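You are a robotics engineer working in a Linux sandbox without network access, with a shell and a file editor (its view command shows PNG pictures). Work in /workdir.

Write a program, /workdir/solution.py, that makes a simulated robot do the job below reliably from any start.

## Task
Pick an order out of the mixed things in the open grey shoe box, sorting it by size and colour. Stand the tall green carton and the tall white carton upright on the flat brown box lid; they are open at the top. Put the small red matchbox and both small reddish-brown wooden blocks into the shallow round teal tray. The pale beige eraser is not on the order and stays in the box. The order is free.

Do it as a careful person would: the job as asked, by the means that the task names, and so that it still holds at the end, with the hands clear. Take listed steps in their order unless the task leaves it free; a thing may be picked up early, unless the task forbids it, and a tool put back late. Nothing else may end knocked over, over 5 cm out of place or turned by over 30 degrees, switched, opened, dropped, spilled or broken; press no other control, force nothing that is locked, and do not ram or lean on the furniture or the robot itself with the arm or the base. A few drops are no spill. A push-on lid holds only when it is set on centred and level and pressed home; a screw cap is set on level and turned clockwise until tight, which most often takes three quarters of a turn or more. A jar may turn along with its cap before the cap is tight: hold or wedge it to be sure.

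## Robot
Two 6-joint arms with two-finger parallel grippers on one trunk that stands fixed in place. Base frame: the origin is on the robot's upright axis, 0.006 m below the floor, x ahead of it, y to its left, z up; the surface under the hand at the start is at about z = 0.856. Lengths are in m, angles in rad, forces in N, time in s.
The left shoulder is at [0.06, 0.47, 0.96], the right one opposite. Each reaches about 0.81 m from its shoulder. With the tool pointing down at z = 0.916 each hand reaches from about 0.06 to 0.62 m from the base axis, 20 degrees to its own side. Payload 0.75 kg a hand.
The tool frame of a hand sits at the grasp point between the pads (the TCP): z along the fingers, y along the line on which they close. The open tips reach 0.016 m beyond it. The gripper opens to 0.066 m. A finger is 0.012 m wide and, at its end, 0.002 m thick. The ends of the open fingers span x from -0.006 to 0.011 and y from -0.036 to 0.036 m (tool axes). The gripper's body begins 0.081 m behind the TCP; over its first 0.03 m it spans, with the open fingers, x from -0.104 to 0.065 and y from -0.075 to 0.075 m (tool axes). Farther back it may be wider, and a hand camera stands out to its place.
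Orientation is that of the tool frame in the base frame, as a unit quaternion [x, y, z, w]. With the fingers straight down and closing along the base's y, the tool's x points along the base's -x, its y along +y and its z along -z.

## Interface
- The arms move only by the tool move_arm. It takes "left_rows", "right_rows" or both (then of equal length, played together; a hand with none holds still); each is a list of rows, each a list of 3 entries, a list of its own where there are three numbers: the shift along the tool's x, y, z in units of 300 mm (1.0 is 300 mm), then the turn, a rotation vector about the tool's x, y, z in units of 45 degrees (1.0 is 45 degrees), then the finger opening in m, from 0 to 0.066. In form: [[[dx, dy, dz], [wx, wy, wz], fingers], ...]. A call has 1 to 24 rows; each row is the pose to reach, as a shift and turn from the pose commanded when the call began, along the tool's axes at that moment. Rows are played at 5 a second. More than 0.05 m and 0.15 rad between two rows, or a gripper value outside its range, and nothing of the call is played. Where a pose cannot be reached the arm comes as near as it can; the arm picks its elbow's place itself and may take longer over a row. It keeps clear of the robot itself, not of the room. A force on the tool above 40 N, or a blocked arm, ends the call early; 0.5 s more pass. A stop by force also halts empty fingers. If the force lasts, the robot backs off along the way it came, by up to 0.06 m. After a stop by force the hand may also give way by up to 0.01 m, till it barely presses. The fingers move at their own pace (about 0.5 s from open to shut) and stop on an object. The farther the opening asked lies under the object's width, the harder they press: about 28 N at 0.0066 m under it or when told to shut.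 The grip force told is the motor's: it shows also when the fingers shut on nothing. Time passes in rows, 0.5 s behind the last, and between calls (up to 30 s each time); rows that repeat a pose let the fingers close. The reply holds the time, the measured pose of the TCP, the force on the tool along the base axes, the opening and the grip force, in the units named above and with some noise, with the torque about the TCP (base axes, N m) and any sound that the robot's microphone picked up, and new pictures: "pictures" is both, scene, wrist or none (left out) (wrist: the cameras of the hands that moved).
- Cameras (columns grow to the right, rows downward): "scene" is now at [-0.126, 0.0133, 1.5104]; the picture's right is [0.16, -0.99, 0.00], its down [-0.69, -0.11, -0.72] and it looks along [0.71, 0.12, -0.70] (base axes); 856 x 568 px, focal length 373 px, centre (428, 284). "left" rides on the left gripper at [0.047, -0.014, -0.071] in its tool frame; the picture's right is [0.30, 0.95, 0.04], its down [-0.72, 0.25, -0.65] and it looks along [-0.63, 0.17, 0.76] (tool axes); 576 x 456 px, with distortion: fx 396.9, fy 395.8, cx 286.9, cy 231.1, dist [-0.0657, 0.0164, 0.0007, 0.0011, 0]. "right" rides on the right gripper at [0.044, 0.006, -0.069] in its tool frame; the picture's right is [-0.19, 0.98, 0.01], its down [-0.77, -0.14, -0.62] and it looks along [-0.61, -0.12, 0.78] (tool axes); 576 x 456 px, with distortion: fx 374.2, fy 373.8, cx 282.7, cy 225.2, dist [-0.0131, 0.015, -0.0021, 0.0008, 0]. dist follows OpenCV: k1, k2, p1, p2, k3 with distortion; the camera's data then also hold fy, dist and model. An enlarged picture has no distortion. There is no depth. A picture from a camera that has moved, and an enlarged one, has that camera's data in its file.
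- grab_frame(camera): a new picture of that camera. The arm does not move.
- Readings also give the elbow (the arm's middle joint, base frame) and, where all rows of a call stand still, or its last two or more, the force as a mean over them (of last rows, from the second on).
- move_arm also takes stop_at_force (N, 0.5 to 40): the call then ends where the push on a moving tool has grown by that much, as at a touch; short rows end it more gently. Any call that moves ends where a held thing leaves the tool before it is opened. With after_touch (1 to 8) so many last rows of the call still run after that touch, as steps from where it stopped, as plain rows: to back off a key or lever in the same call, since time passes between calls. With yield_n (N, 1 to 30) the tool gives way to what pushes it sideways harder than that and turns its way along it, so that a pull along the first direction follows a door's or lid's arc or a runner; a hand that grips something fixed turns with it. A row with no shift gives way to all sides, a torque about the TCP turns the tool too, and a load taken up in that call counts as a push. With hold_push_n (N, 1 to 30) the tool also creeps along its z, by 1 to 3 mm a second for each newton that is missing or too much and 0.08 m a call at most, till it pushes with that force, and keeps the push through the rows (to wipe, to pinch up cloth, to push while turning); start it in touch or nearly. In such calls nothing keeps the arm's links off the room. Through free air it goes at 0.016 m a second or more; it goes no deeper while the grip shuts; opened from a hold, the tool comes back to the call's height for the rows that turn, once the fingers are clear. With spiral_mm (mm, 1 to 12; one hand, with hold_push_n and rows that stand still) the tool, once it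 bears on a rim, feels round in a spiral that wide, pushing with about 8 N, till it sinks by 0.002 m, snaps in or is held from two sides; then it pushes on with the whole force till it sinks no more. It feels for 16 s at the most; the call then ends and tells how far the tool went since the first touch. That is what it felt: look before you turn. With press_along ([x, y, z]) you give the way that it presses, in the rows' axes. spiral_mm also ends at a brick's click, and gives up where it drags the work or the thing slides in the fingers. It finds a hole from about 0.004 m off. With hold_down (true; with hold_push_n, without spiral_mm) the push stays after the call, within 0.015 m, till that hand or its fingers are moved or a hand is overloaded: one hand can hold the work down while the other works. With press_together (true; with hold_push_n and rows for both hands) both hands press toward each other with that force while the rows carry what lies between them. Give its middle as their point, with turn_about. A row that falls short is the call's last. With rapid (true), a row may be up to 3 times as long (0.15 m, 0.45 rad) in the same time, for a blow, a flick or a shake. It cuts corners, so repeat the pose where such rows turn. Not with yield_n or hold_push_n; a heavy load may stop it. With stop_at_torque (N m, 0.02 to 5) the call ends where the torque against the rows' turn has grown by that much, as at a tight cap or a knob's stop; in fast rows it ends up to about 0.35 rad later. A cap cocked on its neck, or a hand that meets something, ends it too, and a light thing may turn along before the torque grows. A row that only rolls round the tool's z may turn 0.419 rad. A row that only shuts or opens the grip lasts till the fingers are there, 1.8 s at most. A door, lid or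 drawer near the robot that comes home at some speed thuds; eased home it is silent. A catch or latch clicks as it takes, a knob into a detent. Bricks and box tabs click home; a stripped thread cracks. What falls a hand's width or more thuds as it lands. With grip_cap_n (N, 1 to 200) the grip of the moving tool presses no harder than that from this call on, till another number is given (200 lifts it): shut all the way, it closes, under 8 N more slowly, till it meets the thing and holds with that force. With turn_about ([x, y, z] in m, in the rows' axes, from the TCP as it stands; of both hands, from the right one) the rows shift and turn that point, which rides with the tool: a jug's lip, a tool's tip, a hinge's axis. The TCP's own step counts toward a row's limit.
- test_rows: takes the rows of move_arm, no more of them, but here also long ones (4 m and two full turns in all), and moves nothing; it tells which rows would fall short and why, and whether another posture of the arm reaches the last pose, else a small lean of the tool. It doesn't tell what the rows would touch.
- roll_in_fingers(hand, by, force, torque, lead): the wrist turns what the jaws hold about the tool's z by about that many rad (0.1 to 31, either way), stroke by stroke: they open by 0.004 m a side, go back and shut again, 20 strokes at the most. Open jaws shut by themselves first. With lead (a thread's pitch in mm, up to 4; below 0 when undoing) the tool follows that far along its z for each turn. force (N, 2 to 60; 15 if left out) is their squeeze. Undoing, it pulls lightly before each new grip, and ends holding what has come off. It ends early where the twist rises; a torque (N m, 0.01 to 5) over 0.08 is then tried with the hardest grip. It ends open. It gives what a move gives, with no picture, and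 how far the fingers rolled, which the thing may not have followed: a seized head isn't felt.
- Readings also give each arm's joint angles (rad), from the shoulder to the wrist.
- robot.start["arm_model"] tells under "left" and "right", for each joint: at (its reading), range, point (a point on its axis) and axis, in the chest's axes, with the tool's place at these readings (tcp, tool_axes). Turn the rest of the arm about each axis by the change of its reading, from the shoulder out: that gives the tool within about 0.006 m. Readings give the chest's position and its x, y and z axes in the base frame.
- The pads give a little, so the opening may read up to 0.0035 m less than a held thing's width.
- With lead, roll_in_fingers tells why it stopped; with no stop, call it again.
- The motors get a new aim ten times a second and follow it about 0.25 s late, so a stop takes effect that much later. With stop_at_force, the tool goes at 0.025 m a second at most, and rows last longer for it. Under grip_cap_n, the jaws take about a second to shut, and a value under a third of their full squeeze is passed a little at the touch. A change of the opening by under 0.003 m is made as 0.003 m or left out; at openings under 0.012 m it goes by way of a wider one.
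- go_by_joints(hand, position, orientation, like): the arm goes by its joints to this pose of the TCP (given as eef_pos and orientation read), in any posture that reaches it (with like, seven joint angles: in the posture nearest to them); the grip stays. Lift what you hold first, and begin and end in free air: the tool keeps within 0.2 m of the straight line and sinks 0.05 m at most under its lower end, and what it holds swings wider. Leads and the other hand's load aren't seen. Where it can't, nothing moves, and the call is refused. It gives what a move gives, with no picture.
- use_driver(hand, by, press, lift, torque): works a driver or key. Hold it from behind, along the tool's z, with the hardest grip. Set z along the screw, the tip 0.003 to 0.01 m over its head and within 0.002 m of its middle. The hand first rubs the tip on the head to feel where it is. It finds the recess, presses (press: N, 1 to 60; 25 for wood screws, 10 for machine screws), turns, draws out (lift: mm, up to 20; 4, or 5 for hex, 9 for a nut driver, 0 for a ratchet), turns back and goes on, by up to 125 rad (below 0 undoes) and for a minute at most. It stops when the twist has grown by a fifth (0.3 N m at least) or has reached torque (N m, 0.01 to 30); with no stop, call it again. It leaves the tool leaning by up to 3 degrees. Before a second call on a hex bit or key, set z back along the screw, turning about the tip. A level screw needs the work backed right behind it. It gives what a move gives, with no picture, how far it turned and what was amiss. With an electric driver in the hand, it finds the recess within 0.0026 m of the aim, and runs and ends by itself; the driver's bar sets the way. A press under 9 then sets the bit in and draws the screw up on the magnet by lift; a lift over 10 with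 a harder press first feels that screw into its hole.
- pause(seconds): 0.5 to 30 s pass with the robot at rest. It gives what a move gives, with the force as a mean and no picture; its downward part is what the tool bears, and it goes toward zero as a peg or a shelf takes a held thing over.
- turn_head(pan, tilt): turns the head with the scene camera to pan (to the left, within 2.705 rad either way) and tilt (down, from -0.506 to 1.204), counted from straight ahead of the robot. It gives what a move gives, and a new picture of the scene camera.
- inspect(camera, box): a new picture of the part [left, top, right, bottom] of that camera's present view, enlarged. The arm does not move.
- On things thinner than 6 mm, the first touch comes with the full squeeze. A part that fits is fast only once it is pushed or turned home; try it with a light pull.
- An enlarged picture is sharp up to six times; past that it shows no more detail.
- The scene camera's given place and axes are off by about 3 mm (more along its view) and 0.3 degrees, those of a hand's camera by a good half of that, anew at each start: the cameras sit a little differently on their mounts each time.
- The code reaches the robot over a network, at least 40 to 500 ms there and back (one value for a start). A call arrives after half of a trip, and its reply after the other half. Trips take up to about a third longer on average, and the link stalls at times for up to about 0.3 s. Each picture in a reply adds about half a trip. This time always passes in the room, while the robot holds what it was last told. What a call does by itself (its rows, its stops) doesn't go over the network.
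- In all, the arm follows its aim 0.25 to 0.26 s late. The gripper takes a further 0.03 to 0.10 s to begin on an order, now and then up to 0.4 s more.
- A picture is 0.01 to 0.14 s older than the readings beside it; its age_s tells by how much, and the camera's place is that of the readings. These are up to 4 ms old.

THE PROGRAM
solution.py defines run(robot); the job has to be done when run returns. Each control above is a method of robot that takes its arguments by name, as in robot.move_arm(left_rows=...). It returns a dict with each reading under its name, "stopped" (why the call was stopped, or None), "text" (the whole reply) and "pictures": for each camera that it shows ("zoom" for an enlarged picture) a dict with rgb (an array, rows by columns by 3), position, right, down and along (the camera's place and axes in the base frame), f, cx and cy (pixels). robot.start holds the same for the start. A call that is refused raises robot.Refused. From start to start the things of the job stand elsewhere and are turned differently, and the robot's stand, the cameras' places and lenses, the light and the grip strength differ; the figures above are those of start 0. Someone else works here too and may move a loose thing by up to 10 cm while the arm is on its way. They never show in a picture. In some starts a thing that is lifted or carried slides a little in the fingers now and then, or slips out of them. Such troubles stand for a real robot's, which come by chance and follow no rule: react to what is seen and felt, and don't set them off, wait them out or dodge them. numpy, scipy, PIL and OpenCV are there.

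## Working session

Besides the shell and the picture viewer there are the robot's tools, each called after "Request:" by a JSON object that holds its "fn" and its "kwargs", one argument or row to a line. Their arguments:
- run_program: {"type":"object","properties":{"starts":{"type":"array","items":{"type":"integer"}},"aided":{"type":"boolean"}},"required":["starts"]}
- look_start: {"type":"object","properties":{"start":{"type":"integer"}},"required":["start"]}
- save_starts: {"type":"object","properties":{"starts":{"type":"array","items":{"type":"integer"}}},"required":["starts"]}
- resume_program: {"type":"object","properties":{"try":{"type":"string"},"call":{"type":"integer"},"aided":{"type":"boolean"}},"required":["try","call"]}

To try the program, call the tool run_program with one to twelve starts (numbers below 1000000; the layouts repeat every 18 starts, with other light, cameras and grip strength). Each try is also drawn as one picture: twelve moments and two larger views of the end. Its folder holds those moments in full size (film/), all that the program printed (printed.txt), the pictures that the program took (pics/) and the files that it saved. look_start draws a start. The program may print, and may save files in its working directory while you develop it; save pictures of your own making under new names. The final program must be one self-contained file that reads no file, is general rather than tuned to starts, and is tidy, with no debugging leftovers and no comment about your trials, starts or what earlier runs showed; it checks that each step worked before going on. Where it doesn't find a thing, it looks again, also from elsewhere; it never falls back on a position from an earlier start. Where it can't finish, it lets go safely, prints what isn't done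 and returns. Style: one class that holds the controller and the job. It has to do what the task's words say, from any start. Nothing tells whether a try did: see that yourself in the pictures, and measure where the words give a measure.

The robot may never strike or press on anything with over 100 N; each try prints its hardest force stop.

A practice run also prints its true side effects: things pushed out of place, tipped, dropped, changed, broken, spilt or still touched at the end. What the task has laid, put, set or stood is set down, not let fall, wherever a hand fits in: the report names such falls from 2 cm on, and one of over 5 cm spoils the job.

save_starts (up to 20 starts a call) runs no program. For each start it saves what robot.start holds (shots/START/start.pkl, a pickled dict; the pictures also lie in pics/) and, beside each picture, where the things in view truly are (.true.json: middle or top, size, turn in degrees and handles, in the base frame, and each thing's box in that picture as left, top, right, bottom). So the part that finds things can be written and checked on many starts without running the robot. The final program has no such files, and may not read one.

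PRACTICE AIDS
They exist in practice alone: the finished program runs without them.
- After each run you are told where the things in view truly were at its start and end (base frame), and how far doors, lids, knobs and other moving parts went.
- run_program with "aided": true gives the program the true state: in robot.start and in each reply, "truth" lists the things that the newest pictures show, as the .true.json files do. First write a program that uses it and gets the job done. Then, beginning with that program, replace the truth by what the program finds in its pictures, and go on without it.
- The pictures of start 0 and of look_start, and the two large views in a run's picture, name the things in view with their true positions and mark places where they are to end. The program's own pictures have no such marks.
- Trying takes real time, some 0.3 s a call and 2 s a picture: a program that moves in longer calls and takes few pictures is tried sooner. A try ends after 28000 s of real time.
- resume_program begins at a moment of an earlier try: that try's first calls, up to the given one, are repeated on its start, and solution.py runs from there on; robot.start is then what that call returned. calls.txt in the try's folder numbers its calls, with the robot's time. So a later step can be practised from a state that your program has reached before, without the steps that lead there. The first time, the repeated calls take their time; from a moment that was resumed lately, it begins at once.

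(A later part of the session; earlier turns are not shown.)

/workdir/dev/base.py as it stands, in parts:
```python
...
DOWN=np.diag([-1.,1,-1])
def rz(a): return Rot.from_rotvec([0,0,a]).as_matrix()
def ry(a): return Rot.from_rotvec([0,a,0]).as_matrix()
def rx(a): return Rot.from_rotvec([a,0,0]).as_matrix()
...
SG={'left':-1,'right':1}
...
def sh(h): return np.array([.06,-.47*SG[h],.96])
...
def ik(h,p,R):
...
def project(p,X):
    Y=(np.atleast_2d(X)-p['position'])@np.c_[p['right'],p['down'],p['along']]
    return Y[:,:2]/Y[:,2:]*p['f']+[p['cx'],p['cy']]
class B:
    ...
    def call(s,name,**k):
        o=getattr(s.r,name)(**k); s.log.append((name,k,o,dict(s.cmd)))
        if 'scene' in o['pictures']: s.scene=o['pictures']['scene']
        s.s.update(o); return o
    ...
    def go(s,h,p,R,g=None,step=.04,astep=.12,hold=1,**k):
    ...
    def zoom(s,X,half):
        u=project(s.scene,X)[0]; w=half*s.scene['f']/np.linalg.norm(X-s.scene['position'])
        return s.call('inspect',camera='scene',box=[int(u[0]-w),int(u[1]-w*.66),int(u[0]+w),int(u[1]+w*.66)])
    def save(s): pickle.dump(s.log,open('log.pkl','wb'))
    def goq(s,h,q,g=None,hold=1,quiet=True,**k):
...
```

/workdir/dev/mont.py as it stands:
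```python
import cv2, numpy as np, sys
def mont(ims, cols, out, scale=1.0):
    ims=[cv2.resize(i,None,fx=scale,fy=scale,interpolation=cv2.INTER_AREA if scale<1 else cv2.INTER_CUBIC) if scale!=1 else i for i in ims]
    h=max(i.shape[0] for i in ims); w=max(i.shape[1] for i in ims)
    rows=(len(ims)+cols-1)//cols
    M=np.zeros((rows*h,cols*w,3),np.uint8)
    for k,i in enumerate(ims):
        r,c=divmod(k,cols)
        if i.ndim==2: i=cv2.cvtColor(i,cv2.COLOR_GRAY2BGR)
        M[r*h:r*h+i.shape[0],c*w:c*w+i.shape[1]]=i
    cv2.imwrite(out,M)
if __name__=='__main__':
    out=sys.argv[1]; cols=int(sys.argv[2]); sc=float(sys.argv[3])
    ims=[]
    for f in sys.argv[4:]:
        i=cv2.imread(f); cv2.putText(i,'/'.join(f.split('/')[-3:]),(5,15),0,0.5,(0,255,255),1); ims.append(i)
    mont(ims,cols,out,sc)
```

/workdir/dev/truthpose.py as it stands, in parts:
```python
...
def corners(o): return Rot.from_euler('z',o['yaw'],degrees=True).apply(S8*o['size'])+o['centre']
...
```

Request:
{"fn": "run_program", "kwargs": {
  "starts": [19]
}}

```text
start 19: the program ran to its end; ended at 54 s after 35 calls; force stops 0; side effects: none; picture: runs/005_start19/film.png
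truly, at the start (base frame, m): pasta box middle [0.376, 0.097, 0.945], turned -8.0 degrees; box lid middle [0.378, 0.311, 0.869], turned -94.0 degrees; fragrant rice box middle [0.36, 0.012, 0.946], turned 3.0 degrees; matchbox middle [0.431, -0.054, 0.862], turned -145.0 degrees; teal lid top [0.362, -0.369, 0.855], turned -19.0 degrees; cedar block middle [0.375, -0.068, 0.866], turned 91.0 degrees; cedar block middle [0.307, -0.075, 0.866], turned 81.0 degrees; shoe box middle [0.361, -0.026, 0.912], turned -93.0 degrees; suede eraser middle [0.399, -0.149, 0.865], turned -93.0 degrees; tub lid middle [0.362, -0.369, 0.862], turned -19.0 degrees; lace end middle [0.641, -0.121, 0.908]; shoe tongue middle [0.667, -0.103, 0.945], turned to -1.1 degrees (shut 0.0, open 60.0); left sneaker's shoelace middle [0.627, 0.038, 0.88]; left table drawer middle [0.431, 0.148, 0.751], slid to 0.0 (shut 0.0, open 0.32); drinking glass middle [0.626, -0.31, 0.906], turned -93.0 degrees
truly, at the end (base frame, m): pasta box middle [0.376, 0.097, 0.945], turned -8.0 degrees; box lid middle [0.378, 0.311, 0.869], turned -94.0 degrees; fragrant rice box middle [0.36, 0.012, 0.946], turned 3.0 degrees; matchbox middle [0.431, -0.054, 0.862], turned -145.0 degrees; teal lid top [0.362, -0.369, 0.855], turned -19.0 degrees; cedar block middle [0.375, -0.068, 0.866], turned 91.0 degrees; cedar block middle [0.307, -0.075, 0.866], turned 81.0 degrees; suede eraser middle [0.399, -0.149, 0.865], turned -93.0 degrees; tub lid middle [0.362, -0.369, 0.862], turned -19.0 degrees; shoe box middle [0.361, -0.026, 0.912], turned -93.0 degrees; serving spoon middle [0.539, -0.399, 0.918], turned -91.0 degrees; right table drawer middle [0.395, -0.453, 0.751], slid to 0.0 (shut 0.0, open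 0.32); drinking glass middle [0.626, -0.31, 0.906], turned -93.0 degrees; wooden stirring paddle middle [0.627, -0.359, 0.917], turned -93.0 degrees; lace end middle [0.641, -0.121, 0.908]; steel bowl middle [0.621, -0.43, 0.977], turned -93.0 degrees
truly, parts that move: shoe tongue turns from 0 (shut) to 60 (open) degrees: -1.1 at the start, -1.1 to -1.1 on the way, -1.1 at the end; left table drawer slides from 0 (shut) to 320 (open) mm: 0 at the start, 0 to 0 on the way, 0 at the end; right table drawer slides from 0 (shut) to 320 (open) mm: 0 at the start, 0 to 0 on the way, 0 at the end
2] [ 0.1 -0.7 -0.2] [9.4, 9.7, 8.2]
zero 12.6 [ 2. 28. -4.  3.  8. -3.] [ 1.6  2.3 -9.2] [ 0.1 -0.7 -0.2] [9.6, 8.4, 7.3]
zero 14.0 [ 2. 28. -4.  3.  8. -3.] [ 1.6  2.3 -9.2] [ 0.1 -0.7 -0.2] [9.0, 9.7, 7.9]
zero 15.4 [ 2. 28. -4.  3.  8. -3.] [ 1.6  2.3 -9.2] [ 0.1 -0.7 -0.2] [9.5, 9.5, 7.0]
zero 16.8 [ 2. 28. -4.  3.  8. -3.] [ 1.6  2.3 -9.2] [ 0.1 -0.7 -0.2] [9.3, 9.2, 7.7]
zero 18.1 [ 2. 28. -4.  3.  8. -3.] [ 1.6  2.3 -9.2] [ 0.1 -0.7 -0.2] [9.3, 9.2, 7.6]
j1 19.5 [-1. 28. -2.  3.  7. -3.] [ 2.2  1.6 -9.7] [ 0.1 -0.5 -0.1] [10.9, 8.8, 8.6]
j1 20.9 [-4. 28. -2.  3.  7. -3.] [ 2.8  0.8 -9.7] [ 0.1 -0.5 -0.1] [10.5, 7.6, 9.0]
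j1 22.3 [-6. 26. -2.  3.  7. -4.] [ 2.9  0.8 -9.5] [-0.1  0.2 -0.6] [9.6, 8.0, 6.8]
j1 23.7 [-5. 26. -0.  3.  5. -3.] [ 3.   0.4 -9.9] [ 0.2 -0.5 -0.4] [10.1, 6.8, 7.6]
j1 25.1 [-3. 26. -0.  3.  5. -1.] [ 2.2  1.3 -9.9] [-0.1 -0.1 -0.4] [9.5, 4.5, 4.6]
j1 26.4 [-6. 26. -0.  3.  5. -4.] [ 2.8  0.6 -9.9] [-0.2 -0.  -0.4] [8.5, 5.5, 4.9]
j1 27.8 [-4. 26. -0.  3.  5. -3.] [ 2.2  1.  -9.9] [-0.4 -0.1 -0.4] [8.2, 5.8, 4.8]
j1 29.2 [-3. 25. -0.  3.  5. -1.] [ 2.1  1.1 -9.7] [-0.2 -0.2 -0.5] [10.0, 7.2, 5.8]
J1 30.6 [-2. 25. -0.  5.  5. -4.] [ 1.7  1.9 -9.5] [-0.1  0.1 -0.3] [8.3, 8.0, 5.9]
J1 32.0 [-4. 25.  2.  1.  5.  1.] [ 2.4  0.7 -9.4] [0.  0.  0.5] [9.7, 7.9, 6.5]
J1 33.3 [ 2. 23.  3.  3.  3. -4.] [ 1.1  2.  -9.6] [ 0.3 -0.4 -0.2] [7.2, 8.3, 5.4]
J1 34.7 [ 1. 23.  3.  0.  1.  1.] [ 1.1  1.8 -9.5] [-0.4 -0.2 -0.2] [8.3, 7.1, 6.6]
J1 36.1 [ 3. 23.  3.  0.  0.  3.] [ 0.8  2.8 -9.5] [-0.6  0.3 -0.3] [9.4, 8.8, 7.5]
J1 37.5 [-6. 21.  5.  5.  1. -4.] [ 1.9  0.6 -9.8] [-0.2  0.1 -0.5] [3.5, 1.8, -3.0]
J1 38.9 [-0. 21.  5.  5.  1. -6.] [ 0.9  1.9 -9.5] [ 0.1 -0.1 -0.2] [7.1, 8.4, 5.5]
J1 40.2 [-4. 19.  5.  0.  1.  1.] [ 2.2  0.  -9.6] [ 0.1 -0.1 -0.9] [2.8, 1.9, -3.2]
all 41.6 [ 2. 19.  5.  1.  1. -1.] [ 0.6  1.5 -8.9] [-0.1 -0.3 -0.2] [6.8, 7.6, 4.1]
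all 43.4 [-4. -4.  1. -4. -6. -3.] [ 2.  -0.7  0.6] [-0.   0.1 -0.3] [2.7, -0.2, 4.3]
all 45.2 [ 3. 26. 10.  0. 10.  4.] [ -0.9   0.7 -14.1] [-0.2 -0.1 -0.5] [-0.1, 1.4, -6.6]
all 47.0 [-4. -2. -1. -1. -4. -3.] [ 1.5 -0.2  0.3] [-0.3  0.1 -0.6] [2.2, -0.7, 4.4]
all 48.7 [ 3. 23. 17.  1.  3.  6.] [ -1.8   0.9 -14.8] [-0.7  0.1 -0.2] [-0.4, 1.4, -5.9]
all 50.5 [ 1. -2. -1. -6. -4.  4.] [1.1 0.2 1. ] [-0.1  0.1  0.2] [2.2, 0.9, 5.3]
all 52.3 [ 3. 28.  7.  0. 15.  6.] [ -0.9   0.5 -13.6] [-0.1 -0.2 -0.1] [1.1, 1.8, -5.5]
all 54.1 [ 1.  2. -2. -4. -1. -3.] [1.2 0.5 0.3] [0.3 0.2 0.5] [2.7, 0.3, 3.7]
```

```bash
cd /workdir && head -22 runs/005_start19/printed.txt
```

```text
: [0.045, -0.4829, 1.265]
chest position: [-0.0002, 0.0001, 0.96]
chest axes: [[1.0, 0.0, 0.0], [0.0, 1.0, 0.0], [0.0, 0.0, 1.0]]
head pan, tilt: [0.077, 0.838]
goby 1.5 [ 2. 28. -5.  1. 10. -1.] [ 1.7  2.7 -8.8] [ 0.1  0.2 -0.1] [9.4, 9.5, 7.5]
pause 3.6 [ 2. 28. -4.  3.  8. -3.] [ 1.6  2.3 -9.2] [ 0.1 -0.7 -0.2] [9.6, 9.1, 8.0]
pause 5.7 [ 2. 28. -4.  3.  8. -3.] [ 1.6  2.3 -9.2] [ 0.1 -0.7 -0.2] [9.2, 9.8, 8.8]
pause 7.8 [ 2. 28. -4.  3.  8. -3.] [ 1.6  2.3 -9.2] [ 0.1 -0.7 -0.2] [9.5, 9.7, 8.1]
pause 9.8 [ 2. 28. -4.  3.  8. -3.] [ 1.6  2.3 -9.2] [ 0.1 -0.7 -0.2] [9.7, 9.1, 8.2]
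zero 11.2 [ 2. 28. -4.  3.  8. -3.] [ 1.6  2.3 -9.2] [ 0.1 -0.7 -0.2] [9.4, 9.7, 8.2]
zero 12.6 [ 2. 28. -4.  3.  8. -3.] [ 1.6  2.3 -9.2] [ 0.1 -0.7 -0.2] [9.6, 8.4, 7.3]
zero 14.0 [ 2. 28. -4.  3.  8. -3.] [ 1.6  2.3 -9.2] [ 0.1 -0.7 -0.2] [9.0, 9.7, 7.9]
zero 15.4 [ 2. 28. -4.  3.  8. -3.] [ 1.6  2.3 -9.2] [ 0.1 -0.7 -0.2] [9.5, 9.5, 7.0]
zero 16.8 [ 2. 28. -4.  3.  8. -3.] [ 1.6  2.3 -9.2] [ 0.1 -0.7 -0.2] [9.3, 9.2, 7.7]
zero 18.1 [ 2. 28. -4.  3.  8. -3.] [ 1.6  2.3 -9.2] [ 0.1 -0.7 -0.2] [9.3, 9.2, 7.6]
j1 19.5 [-1. 28. -2.  3.  7. -3.] [ 2.2  1.6 -9.7] [ 0.1 -0.5 -0.1] [10.9, 8.8, 8.6]
j1 20.9 [-4. 28. -2.  3.  7. -3.] [ 2.8  0.8 -9.7] [ 0.1 -0.5 -0.1] [10.5, 7.6, 9.0]
j1 22.3 [-6. 26. -2.  3.  7. -4.] [ 2.9  0.8 -9.5] [-0.1  0.2 -0.6] [9.6, 8.0, 6.8]
j1 23.7 [-5. 26. -0.  3.  5. -3.] [ 3.   0.4 -9.9] [ 0.2 -0.5 -0.4] [10.1, 6.8, 7.6]
j1 25.1 [-3. 26. -0.  3.  5. -1.] [ 2.2  1.3 -9.9] [-0.1 -0.1 -0.4] [9.5, 4.5, 4.6]
j1 26.4 [-6. 26. -0.  3.  5. -4.] [ 2.8  0.6 -9.9] [-0.2 -0.  -0.4] [8.5, 5.5, 4.9]
j1 27.8 [-4. 26. -0.  3.  5. -3.] [ 2.2  1.  -9.9] [-0.4 -0.1 -0.4] [8.2, 5.8, 4.8]
```

```bash
cd /workdir && python3 dev/mont.py view/a.png 4 0.6 runs/004_start2[056]/pics/*zoom*.png; python3 dev/mont.py view/b.png 6 0.55 $(ls runs/004_start25/pics/*left.png | head -12) $(ls runs/004_start26/pics/*right.png | head -12)
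```

```text
(no output)
```

View /workdir/view/a.png

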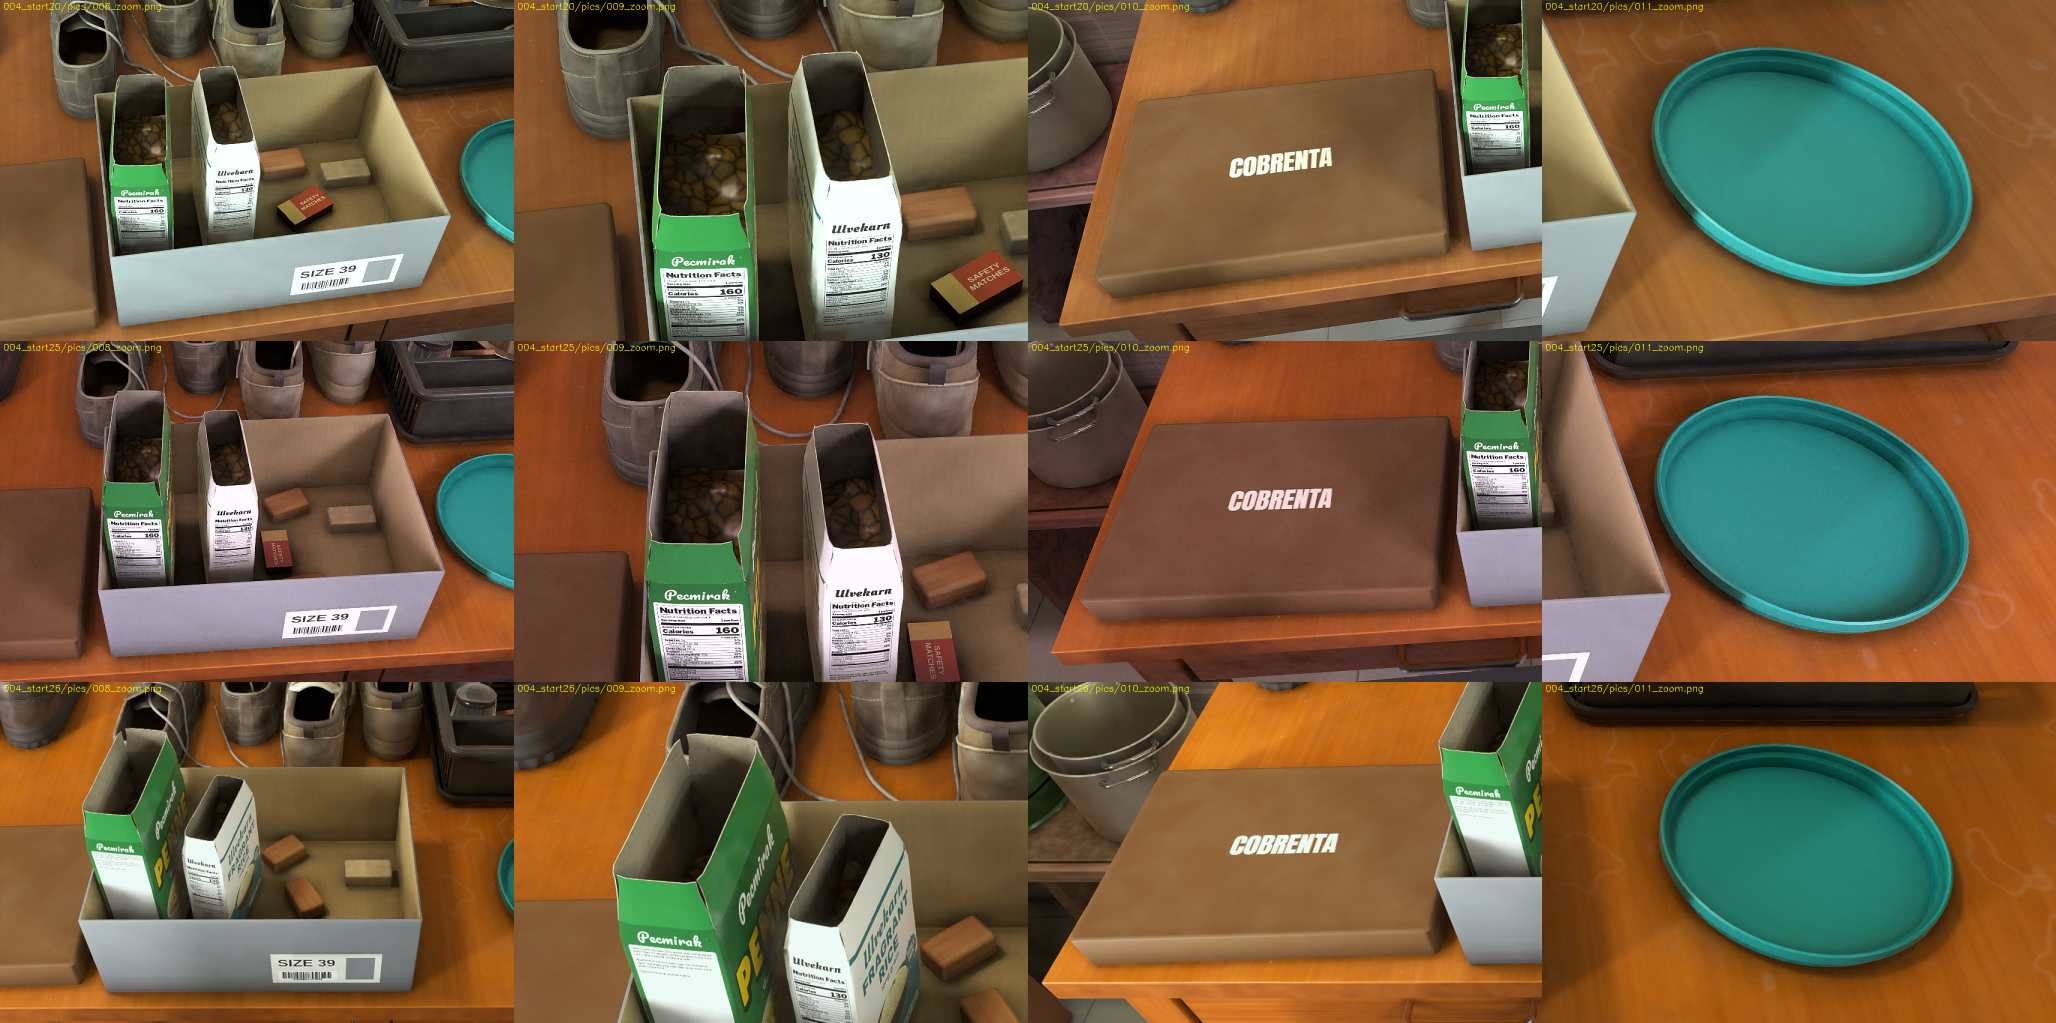

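View /workdir/view/b.png

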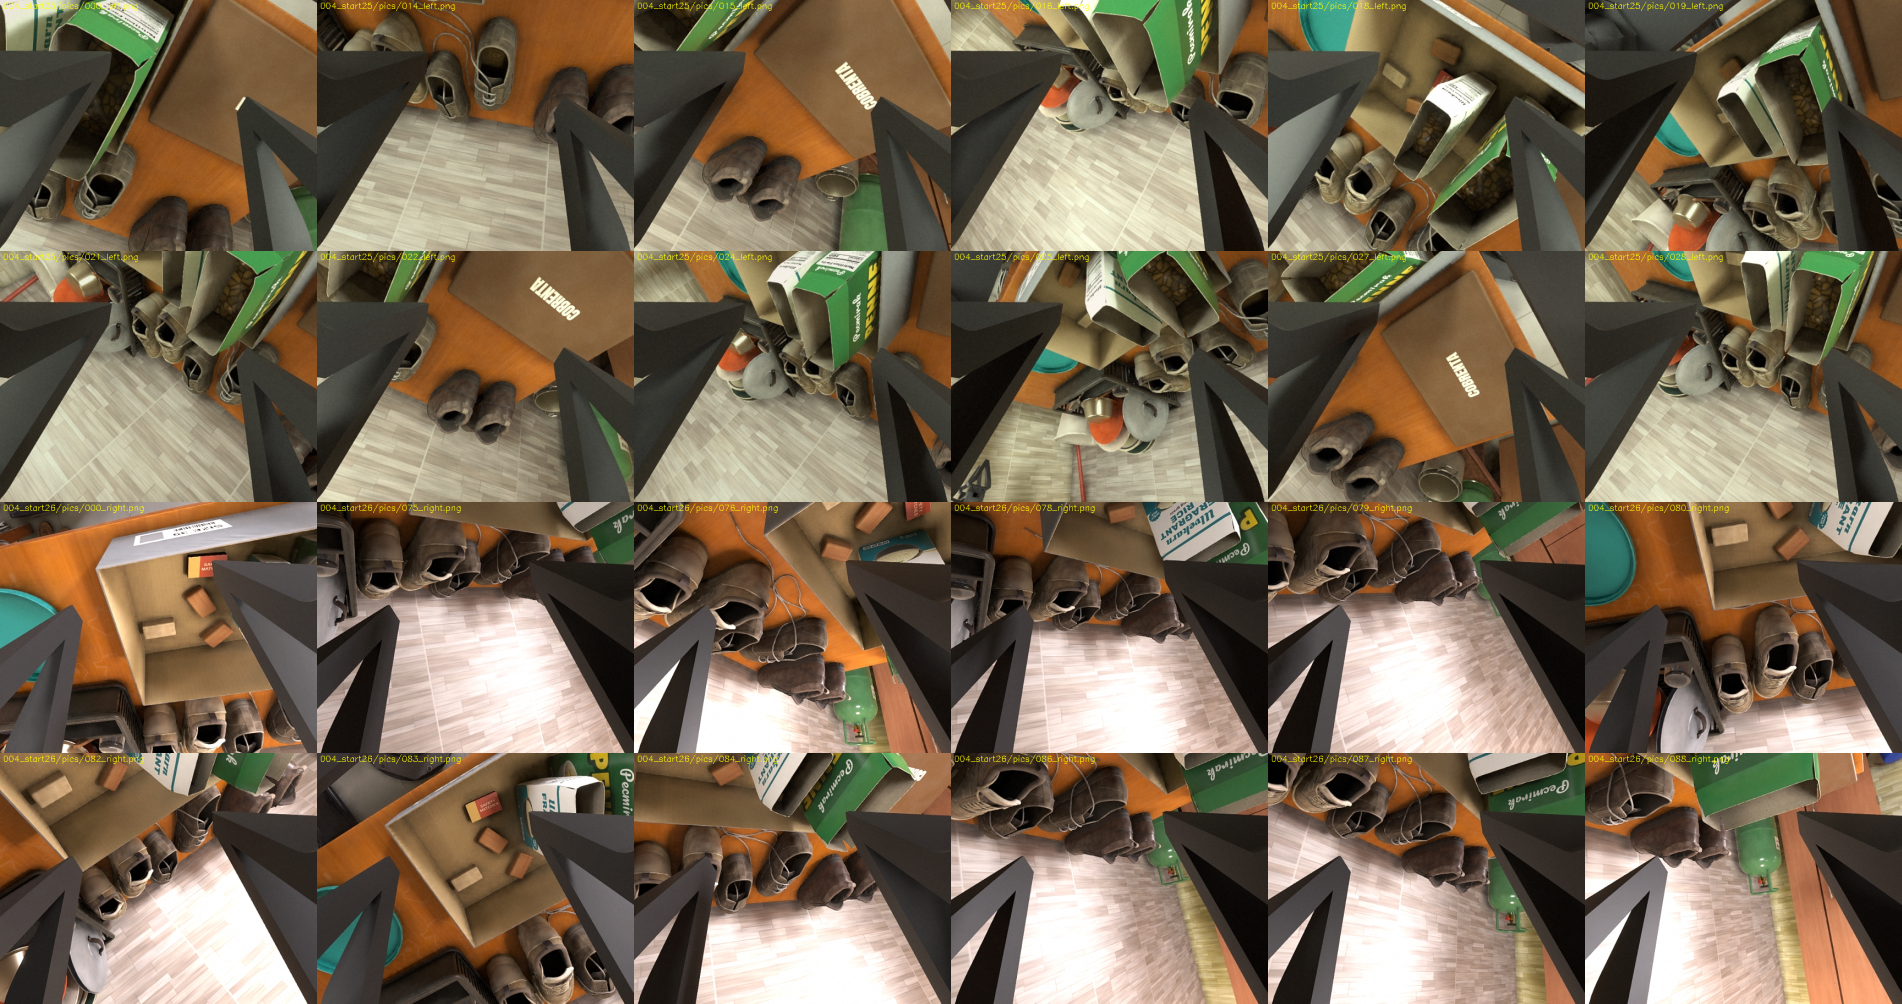

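```bash
cd /workdir && cat > dev/draw.py <<'E'
import numpy as np, cv2
from truthpose import corners
from base import project
E12=[(a,b) for a in range(8) for b in range(a) if bin(a^b).count('1')==1]
def line(im,a,b,c): cv2.line(im,tuple(int(v*16) for v in a),tuple(int(v*16) for v in b),c,1,cv2.LINE_AA,4)
def drawtruth(im,p,things,col=(255,0,255)):
    for o in things:
        if 'centre' in o and 'size' in o and 'yaw' in o:
            u=project(p,corners(o))-.5
            for a,b in E12: line(im,u[a],u[b],col)
E
python3 - <<'E'
import sys; sys.path.insert(0,'dev')
from base import *
from draw import *
from mont import mont
ims=[]
for st in (25,26):
    L=pickle.load(open(f'runs/004_start{st}/log.pkl','rb'))
    Z=[o['pictures']['zoom'] for n,k,o,c in L if n=='inspect']
    for p in Z[:2]:
        im=p['rgb'][...,::-1].copy(); drawtruth(im,p,L[0][2]['truth'][:9]); ims.append(im)
        print({k:v for k,v in p.items() if k!='rgb'})
mont(ims,2,'view/a.png')
E
```

```text
{'position': array([-0.1293, -0.0077,  1.5038]), 'right': array([-0.0994, -0.995 ,  0.    ]), 'down': array([-0.7486,  0.0748, -0.6588]), 'along': array([ 0.6556, -0.0655, -0.7523]), 'f': 1160.2, 'cx': 349.6, 'cy': 264.4, 'age_s': 0.032}
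{'position': array([-0.1293, -0.0077,  1.5038]), 'right': array([-0.0994, -0.995 ,  0.    ]), 'down': array([-0.7486,  0.0748, -0.6588]), 'along': array([ 0.6556, -0.0655, -0.7523]), 'f': 1917.8, 'cx': 515.2, 'cy': 383.6, 'age_s': 0.029}
{'position': array([-0.1289, -0.0078,  1.5035]), 'right': array([-0.0991, -0.9951,  0.    ]), 'down': array([-0.7481,  0.0745, -0.6594]), 'along': array([ 0.6562, -0.0654, -0.7518]), 'f': 1239.3, 'cx': 543.3, 'cy': 329.8, 'age_s': 0.017}
{'position': array([-0.1289, -0.0078,  1.5035]), 'right': array([-0.0991, -0.9951,  0.    ]), 'down': array([-0.7481,  0.0745, -0.6594]), 'along': array([ 0.6562, -0.0654, -0.7518]), 'f': 2122.5, 'cx': 860.8, 'cy': 519.3, 'age_s': 0.027}
```

View /workdir/view/a.png

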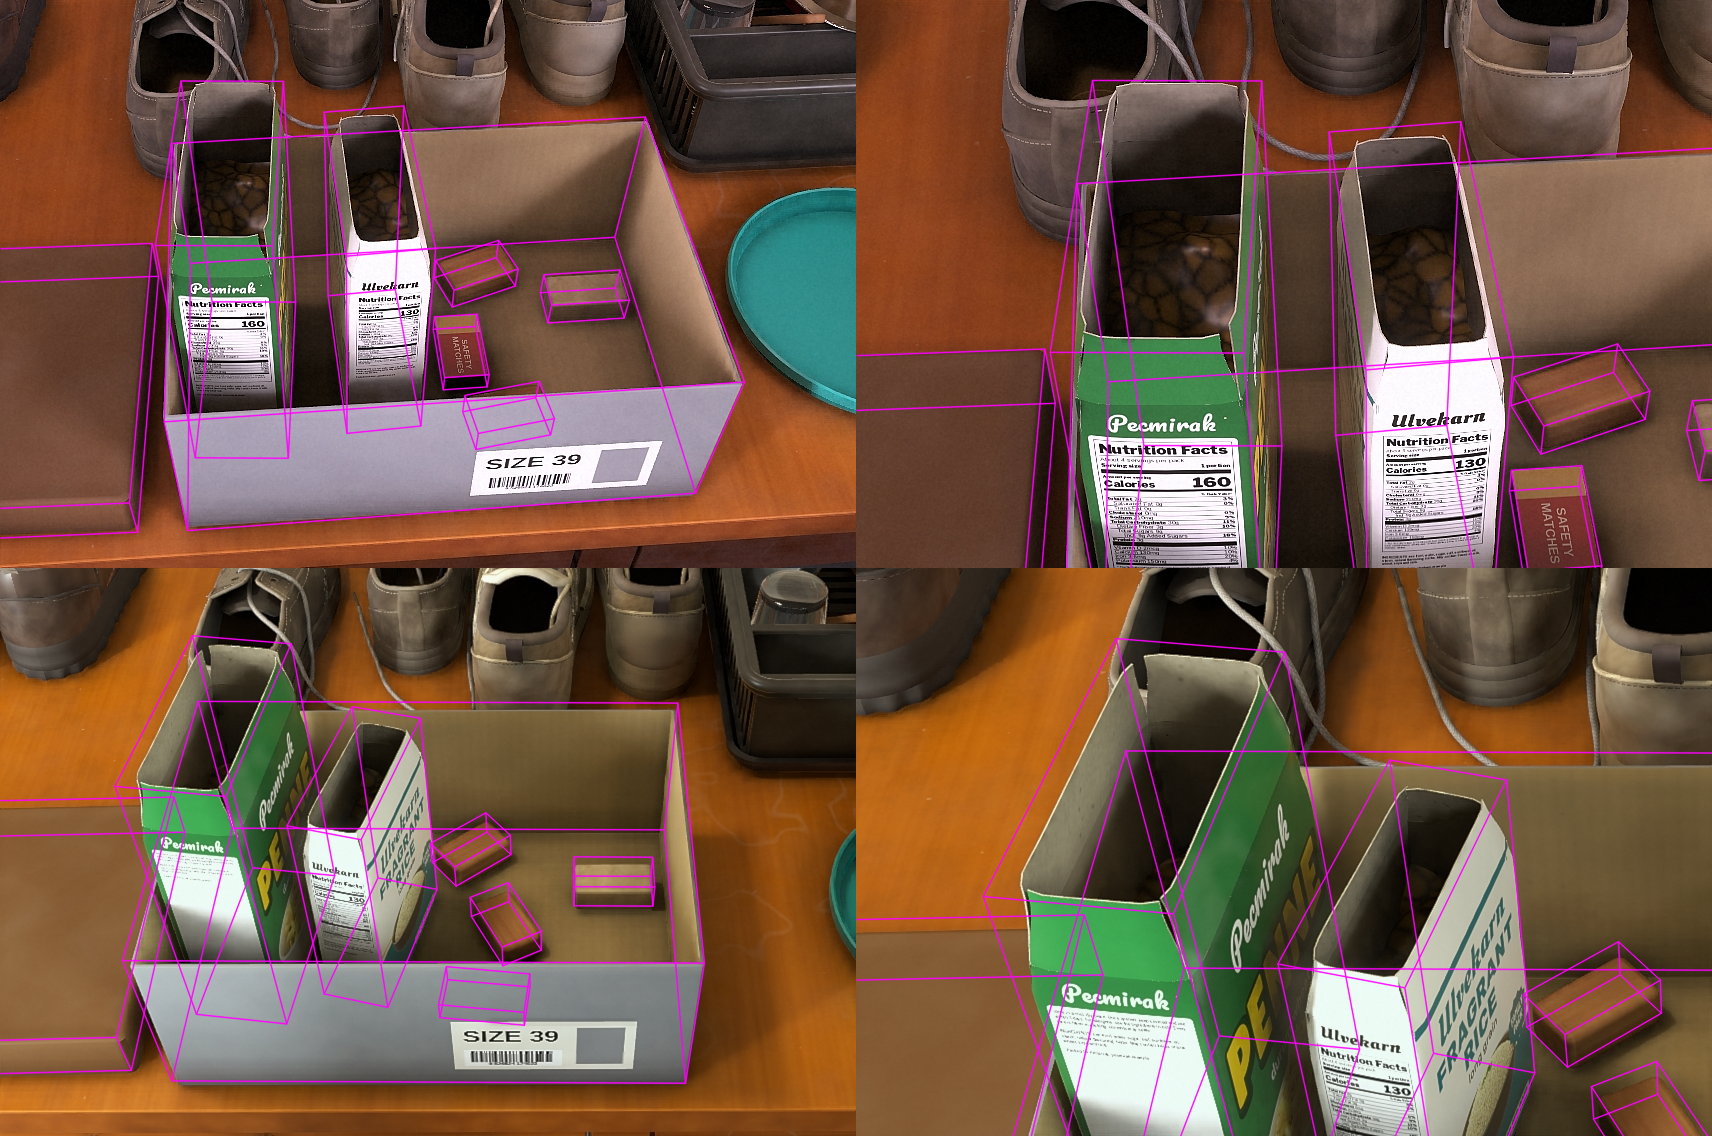

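```bash
cd /workdir && cat > dev/feas.py <<'E'
import sys,json; sys.path.insert(0,'dev')
from base import *
for s in range(18):
    T={o['name']:o for o in json.load(open(f'shots/{s}/pics/000_scene.true.json'))['things']}
    lid=T['box lid']; ly=np.radians(lid['yaw']+90)
    out=f'{s:2d} '
    for n in ('pasta box','fragrant rice box'):
        o=T[n]; yaw=np.radians((o['yaw']+90)%180-90); p=np.array(o['centre']); p[2]=o['foot_top_z'][1]-.04
        for h in SG:
            t=''
            for tilt in range(0,90,10):
                R=rz(yaw)@ry(-np.radians(tilt))@DOWN
                g=ik(h,p,R) is not None and ik(h,p+[0,0,.07],R) is not None; up=ik(h,p+[0,0,.145],R) is not None
                best=None
                for v in np.arange(-.1,.11,.02):
                    for y2 in np.radians(np.arange(-90,91,10)):
                        for u in (-.03,0):
                            ext=abs(rz(y2)[:2,:2])@(np.array(o['size'][:2])/2)
                            if abs(u)+ext[0]>.085 or abs(v)+ext[1]>.135: continue
                            pp=np.array(lid['centre'])+rz(ly)@[u,v,0]; pp[2]=p[2]+.145
                            if ik(h,pp,rz(ly+y2)@ry(-np.radians(tilt))@DOWN) is not None: best=v
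                t+=('.' if not g else 'g' if not up else 'G')+('. ' if best is None else ('P ' if best>.03 else 'p '))
            out+=f'{n[0]}{h[0]} {t}| '
    print(out)
E
python3 dev/feas.py
cat dev/base.py > solution.py; cat >> solution.py <<'E'
def run(robot):
    b=B(robot)
    def pose(h,p,tilt,yaw=0,side=0):
        d=np.array(p)-sh(h); a=np.arctan2(d[1],d[0])
        return ik(h,p,rz(a)@rx(side)@ry(-tilt)@rz(yaw-a)@DOWN)
    def goby(h,p,R):
        b.cmd[h]=(np.array(p),R); b.call('go_by_joints',hand=h,position=list(p),orientation=list(Rot.from_matrix(R).as_quat()),like=list(np.insert(ik(h,p,R),2,0)))
    b.goq('right',pose('right',[.3,-.5,1.15],.3))
    b.goq('left',pose('left',[.3,.45,1.18],.3))
    b.call('turn_head',pan=0.3,tilt=0.8)
    h='left'
    for n,cap,dy,tilt in (('pasta box',8,.06,.8),('fragrant rice box',200,-.06,1.05)):
        o=b.T[n]; yaw=np.radians((o['yaw']+90)%180-90); p=np.array(o['centre']); p[2]=o['foot_top_z'][1]-.04
        R=rz(yaw)@ry(-tilt)@DOWN
        goby(h,p+[0,0,.09],R)
        b.go(h,p+[0,0,.065],R,pictures='wrist'); b.zoom(p+[0,0,.03],.2)
        b.go(h,p,R,step=.01,pictures='wrist'); b.zoom(p+[0,0,.03],.2)
        b.go(h,p,R,g=0,hold=8,grip_cap_n=cap,pictures='wrist'); b.zoom(p+[0,0,.03],.2)
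        b.go(h,p+[0,0,.165],R,step=.015,pictures='wrist'); b.zoom(p+[0,0,.1],.2)
        t=np.array(b.T['box lid']['centre'])+[0,dy,0]; t[2]=p[2]+.032
        b.go(h,[t[0],t[1],p[2]+.165],R,step=.02)
        b.go(h,t+[0,0,.02],R,step=.015,pictures='wrist'); b.zoom(t-[0,0,.05],.2)
        for dz in (.015,.01,.005,0,-.005,-.01): b.go(h,t+[0,0,dz],R,hold=2)
        b.zoom(t-[0,0,.05],.2)
        b.go(h,t+[0,0,dz],R,g=.066,hold=5)
        b.go(h,t+[0,0,.1],R,step=.015,pictures='wrist'); b.zoom(t-[0,0,.05],.2)
    b.call('grab_frame',camera='scene')
    b.save()
E
```

```text
 0 pl gP gP GP GP GP GP GP GP GP | pr .. .. .. .. .. .. .. .. .. | fl .P .P gP gP GP GP GP GP GP | fr .. .. .. .. .. .. g. g. G. | 
 1 pl gP GP GP GP GP GP GP GP GP | pr .. .. .. .. .. .. .. .. .. | fl .P .P gP gP GP GP GP GP GP | fr .. .. .. g. g. G. G. G. G. | 
 2 pl .P .P gP gP GP GP GP GP GP | pr .. .. g. g. G. Gp Gp Gp GP | fl .P .P .P .P .P .P .P .P gP | fr g. G. G. G. G. Gp Gp Gp GP | 
 3 pl .P .P .P gP gP GP GP GP GP | pr .. .. .. .. g. g. Gp Gp Gp | fl .P .P .P .P .P gP gP GP GP | fr g. G. G. G. G. G. Gp Gp Gp | 
 4 pl .P .P .P gP gP GP GP GP GP | pr .. .. .. g. g. G. G. Gp Gp | fl .P .P .P .P .P .P .P gP gP | fr .. g. g. G. G. G. G. Gp Gp | 
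 5 pl gP GP GP GP GP GP GP GP GP | pr .. .. .. .. .. .. g. G. Gp | fl .P .P .P gP gP GP GP GP GP | fr .. .. g. g. G. G. G. G. Gp | 
 6 pl .P .P gP gP gP GP GP GP GP | pr .. .. .. g. G. G. Gp Gp Gp | fl .P .P .P .P .P .P .P gP gP | fr g. g. G. G. G. G. Gp Gp Gp | 
 7 pl .P .P gP gP GP GP GP GP GP | pr .. .. .. .. g. g. G. Gp Gp | fl .P .P .P .P .P .P gP gP GP | fr g. g. G. G. G. G. Gp Gp Gp | 
 8 pl gP gP GP GP GP GP GP GP GP | pr .. .. .. .. .. .. .. .. .. | fl .P gP GP GP GP GP GP GP GP | fr .. .. .. .. .. .. .. .. .. | 
 9 pl gP GP GP GP GP GP GP GP GP | pr .. .. .. .. .. .. .. .. .. | fl .P .P gP gP gP GP GP GP GP | fr .. .. .. g. G. G. G. G. G. | 
10 pl .P .P gP gP GP GP GP GP GP | pr .. .. .. .. .. .. g. Gp Gp | fl .P .P .P .P gP gP GP GP GP | fr .. .. g. g. G. G. G. Gp Gp | 
11 pl .P .P .P .P gP gP GP GP GP | pr .. .. g. g. G. G. Gp Gp Gp | fl .P .P .P .P .P .P .P .P .P | fr g. G. G. G. G. Gp Gp Gp GP | 
12 pl .P gP gP GP GP GP GP GP GP | pr .. .. .. g. g. G. Gp Gp Gp | fl .P .P .P .P .P .P .P .P gP | fr g. G. G. G. G. G. Gp Gp Gp | 
13 pl .P .P gP gP GP GP GP GP GP | pr .. .. .. .. .. .. .. .. .. | fl .P .P .P .P gP GP GP GP GP | fr .. .. .. .. .. g. G. G. G. | 
14 pl .P .P .P gP GP GP GP GP GP | pr .. .. .. g. g. G. Gp Gp Gp | fl .P .P .P .P .P .P .P gP gP | fr g. G. G. G. G. G. Gp Gp Gp | 
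15 pl gP GP GP GP GP GP GP GP GP | pr .. .. .. .. .. .. .. .. .. | fl gP gP GP GP GP GP GP GP GP | fr .. .. .. .. .. .. .. g. g. | 
16 pl .P .P gP gP GP GP GP GP GP | pr .. .. .. .. .. g. g. Gp Gp | fl .P .P .P .P .P .P .P .P .P | fr .. g. G. G. G. G. Gp Gp Gp | 
17 pl .P .P .P .P gP GP GP GP GP | pr g. g. g. g. G. Gp Gp GP GP | fl .P .P .P .P .P .P .P .P .P | fr G. G. G. G. G. Gp Gp GP GP | 
```

Request:
{"fn": "run_program", "kwargs": {
  "starts": [0],
  "aided": true
}}

```text
start 0: the program ran to its end; ended at 80 s after 48 calls; force stops 0; side effects: brown shoe box/cap on the floor; brown shoe box/cap was pushed out of place; shoe box was pushed out of place; pantry pasta box was dropped, not set down; pasta box was let fall 5 cm into its place; picture: runs/006_start0/film.png
truly, at the start (base frame, m): pasta box middle [0.447, 0.14, 0.949], turned 8.0 degrees; box lid middle [0.448, 0.361, 0.874], turned -94.0 degrees; fragrant rice box middle [0.437, 0.067, 0.947], turned -176.0 degrees; matchbox middle [0.439, -0.022, 0.867], turned -76.0 degrees; teal lid top [0.433, -0.334, 0.86], turned -173.0 degrees; cedar block middle [0.509, -0.015, 0.869], turned 140.0 degrees; cedar block middle [0.384, -0.011, 0.869], turned 89.0 degrees; shoe box middle [0.432, 0.027, 0.916], turned -94.0 degrees; suede eraser middle [0.469, -0.096, 0.87], turned -94.0 degrees; tub lid middle [0.433, -0.334, 0.866], turned -173.0 degrees
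truly, at the end (base frame, m): pasta box middle [0.446, 0.383, 0.949], turned 9.0 degrees; fragrant rice box middle [0.457, 0.308, 0.947], turned -161.0 degrees; matchbox middle [0.48, 0.224, 0.867], turned -62.0 degrees; teal lid top [0.433, -0.334, 0.86], turned -173.0 degrees; cedar block middle [0.546, 0.247, 0.869], turned 155.0 degrees; shoe box middle [0.461, 0.271, 0.916], turned -80.0 degrees; suede eraser middle [0.526, 0.161, 0.87], turned -80.0 degrees; tub lid middle [0.433, -0.334, 0.866], turned -173.0 degrees; left table drawer middle [0.502, 0.2, 0.755], slid to 0.0 (shut 0.0, open 0.32); serving spoon middle [0.607, -0.348, 0.922], turned -92.0 degrees; mesh scourer middle [0.609, -0.474, 0.901]; left sneaker's shoelace middle [0.708, 0.103, 0.884]; left eyelet flap middle [0.8, 0.186, 0.922], turned to -0.5 degrees (shut 0.0, open 95.0); shoe tongue middle [0.794, 0.168, 0.909], turned to -0.3 degrees (shut 0.0, open 60.0); lace end middle [0.826, 0.328, 0.927]; right eyelet flap middle [0.796, 0.15, 0.922], turned to -0.4 degrees (shut 0.0, open 95.0)
truly, parts that move: right table drawer slides from 0 (shut) to 320 (open) mm: 0 at the start, 0 to 0 on the way, 0 at the end; left table drawer slides from 0 (shut) to 320 (open) mm: 0 at the start, 0 to 0 on the way, 0 at the end; shoe tongue turns from 0 (shut) to 60 (open) degrees: -1.1 at the start, -1.1 to 0.1 on the way, -0.3 at the end; right eyelet flap turns from 0 (shut) to 95 (open) degrees: -0.4 at the start, -0.4 to -0.4 on the way, -0.4 at the end; left eyelet flap turns from 0 (shut) to 95 (open) degrees: -0.5 at the start, -0.5 to -0.5 on the way, -0.5 at the end
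3] g 0.0032 3.0 None []
17 left t 31.8 [0.448  0.42   1.0482] err [ 0.  -1.   7.2] [ 0.09 -0.92 -0.4 ] F [4.2, -3.5, 13.7] g 0.0028 8.7 None []
18 left t 33.1 [0.4483 0.4193 1.0471] err [ 0.3 -1.7 11.1] [ 0.02 -1.43 -0.44] F [3.3, -4.6, 13.0] g 0.0028 8.8 None []
19 left t 34.4 [0.4487 0.4194 1.045 ] err [ 0.7 -1.6 14. ] [-0.12 -1.81 -0.64] F [3.6, -3.7, 17.0] g 0.0028 8.7 None []
20 left t 35.6 [0.4491 0.4198 1.0427] err [ 1.1 -1.2 16.7] [-0.16 -2.17 -0.79] F [-0.2, -1.8, 17.6] g 0.0028 8.9 None []
21 left t 37.0 [0.4489 0.4208 1.0392] err [ 0.9 -0.2 18.2] [-0.12 -2.47 -0.52] F [0.7, -2.0, 17.9] g 0.0028 9.5 None []
23 left t 39.5 [0.4465 0.4212 1.0245] err [-1.5  0.2  3.5] [-0.27 -0.47  0.09] F [3.5, -1.0, 6.3] g 0.0656 0.0 None []
24 left t 42.0 [0.4488 0.4208 1.1187] err [  0.8  -0.2 -12.3] [ 0.34  1.47 -0.22] F [0.3, -0.9, -9.1] g 0.0656 0.0 None []
27 left t 45.3 [0.4368 0.0682 1.056 ] err [-0.2  1.2 -4. ] [0.11 0.62 0.58] F [1.7, -3.9, 6.5] g 0.0656 0.0 None []
29 left t 48.0 [0.4371 0.0681 0.9921] err [ 0.1  1.1 -2.9] [0.22 0.37 0.64] F [1.4, -4.5, 5.8] g 0.0656 0.0 None []
31 left t 51.3 [0.4367 0.0674 0.9902] err [-0.3  0.4 -4.8] [0.45 0.37 0.24] F [1.9, -5.7, 5.9] g 0.0 21.6 None []
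33 left t 55.0 [0.439  0.0618 1.1379] err [  2.   -5.2 -22.1] [ 2.2   1.1  -0.32] F [-3.3, 8.1, -10.9] g 0.0 21.7 None []
35 left t 58.6 [0.452  0.2977 1.1485] err [  4.   -3.3 -11.5] [0.89 1.21 0.11] F [9.9, -10.2, 6.4] g 0.0 21.7 None []
36 left t 61.1 [0.4472 0.3022 1.0459] err [-0.8  1.2 -1.1] [0.04 0.1  0.27] F [0.2, -1.9, 6.2] g 0.0 21.9 None []
38 left t 62.8 [0.448  0.3018 1.0421] err [0.  0.8 0.1] [-0.06  0.1   0.21] F [1.1, -3.2, 7.0] g 0.0 21.5 None []
39 left t 64.1 [0.448  0.302  1.0377] err [0.  1.  0.7] [0.05 0.   0.26] F [1.2, -1.9, 7.3] g 0.0 22.2 None []
40 left t 65.4 [0.4486 0.3021 1.037 ] err [0.6 1.1 5. ] [ 0.02 -0.57  0.11] F [-0.7, -2.1, 11.5] g 0.0 21.6 None []
41 left t 66.7 [0.449  0.302  1.0366] err [1.  1.  9.6] [ 0.16 -1.17 -0.09] F [-2.5, -0.4, 13.0] g 0.0 21.6 None []
42 left t 68.0 [0.4493 0.3019 1.036 ] err [ 1.3  0.9 14. ] [ 0.14 -1.74 -0.25] F [-1.5, -4.0, 18.6] g 0.0 21.1 None []
43 left t 69.2 [0.4497 0.3019 1.0365] err [ 1.7  0.9 19.5] [-0.09 -2.42 -0.26] F [-4.4, 0.4, 22.3] g 0.0 22.3 None []
45 left t 76.2 [0.4509 0.3032 1.0385] err [ 2.9  2.2 21.5] [ 0.97 -2.8  -0.71] F [-4.3, -0.7, 19.3] g 0.0092 0.1 None []
46 left t 78.7 [0.4494 0.2998 1.1104] err [  1.4  -1.2 -16.6] [1.53 1.85 0.11] F [0.8, 1.3, -9.9] g 0.066 0.1 None []
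```

```bash
cd /workdir && cut -c1-200 runs/006_start0/printed.txt | head -9; python3 dev/mont.py view/a.png 4 0.55 $(ls runs/006_start0/pics/*zoom*.png | head -7) $(ls runs/006_start0/pics/*left.png | head -6 | tail -5)
```

```text
5 left t 10.9 [0.4468 0.1405 1.0611] err [-0.2  0.5 -2.9] [0.09 0.43 0.27] F [1.4, -3.1, 6.7] g 0.066 0.1 None []
7 left t 13.7 [0.4493 0.1371 1.0176] err [ 2.3 -2.9 18.6] [-2.9  -1.94  0.93] F [2.2, -7.9, 24.0] g 0.0656 0.1 None []
9 left t 17.4 [0.4502 0.1389 1.017 ] err [ 3.2 -1.1 18. ] [-2.7  -1.82  1.03] F [-1.7, 1.5, 16.1] g 0.054 5.9 None []
11 left t 21.1 [0.4469 0.1383 1.1493] err [ -0.1  -1.7 -14.7] [0.98 1.36 0.05] F [-11.4, 18.1, -16.3] g 0.052 5.2 None []
13 left t 25.4 [0.4526 0.4142 1.1467] err [  4.6  -6.8 -17.3] [-0.09  2.78  0.01] F [15.0, -8.7, 5.0] g 0.0536 7.9 None []
14 left t 28.8 [0.446  0.4212 1.0493] err [-2.   0.2 -1.7] [0.03 0.32 0.12] F [-4.3, 1.1, -3.1] g 0.0312 0.0 stopped in row 9 (left hand): the held thing left the tool; the commanded pose is now the m
16 left t 30.5 [0.4466 0.4203 1.0484] err [-1.4 -0.7  2.4] [-0.1  -0.21 -0.08] F [4.0, -3.9, 7.3] g 0.0032 3.0 None []
17 left t 31.8 [0.448  0.42   1.0482] err [ 0.  -1.   7.2] [ 0.09 -0.92 -0.4 ] F [4.2, -3.5, 13.7] g 0.0028 8.7 None []
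18 left t 33.1 [0.4483 0.4193 1.0471] err [ 0.3 -1.7 11.1] [ 0.02 -1.43 -0.44] F [3.3, -4.6, 13.0] g 0.0028 8.8 None []
```

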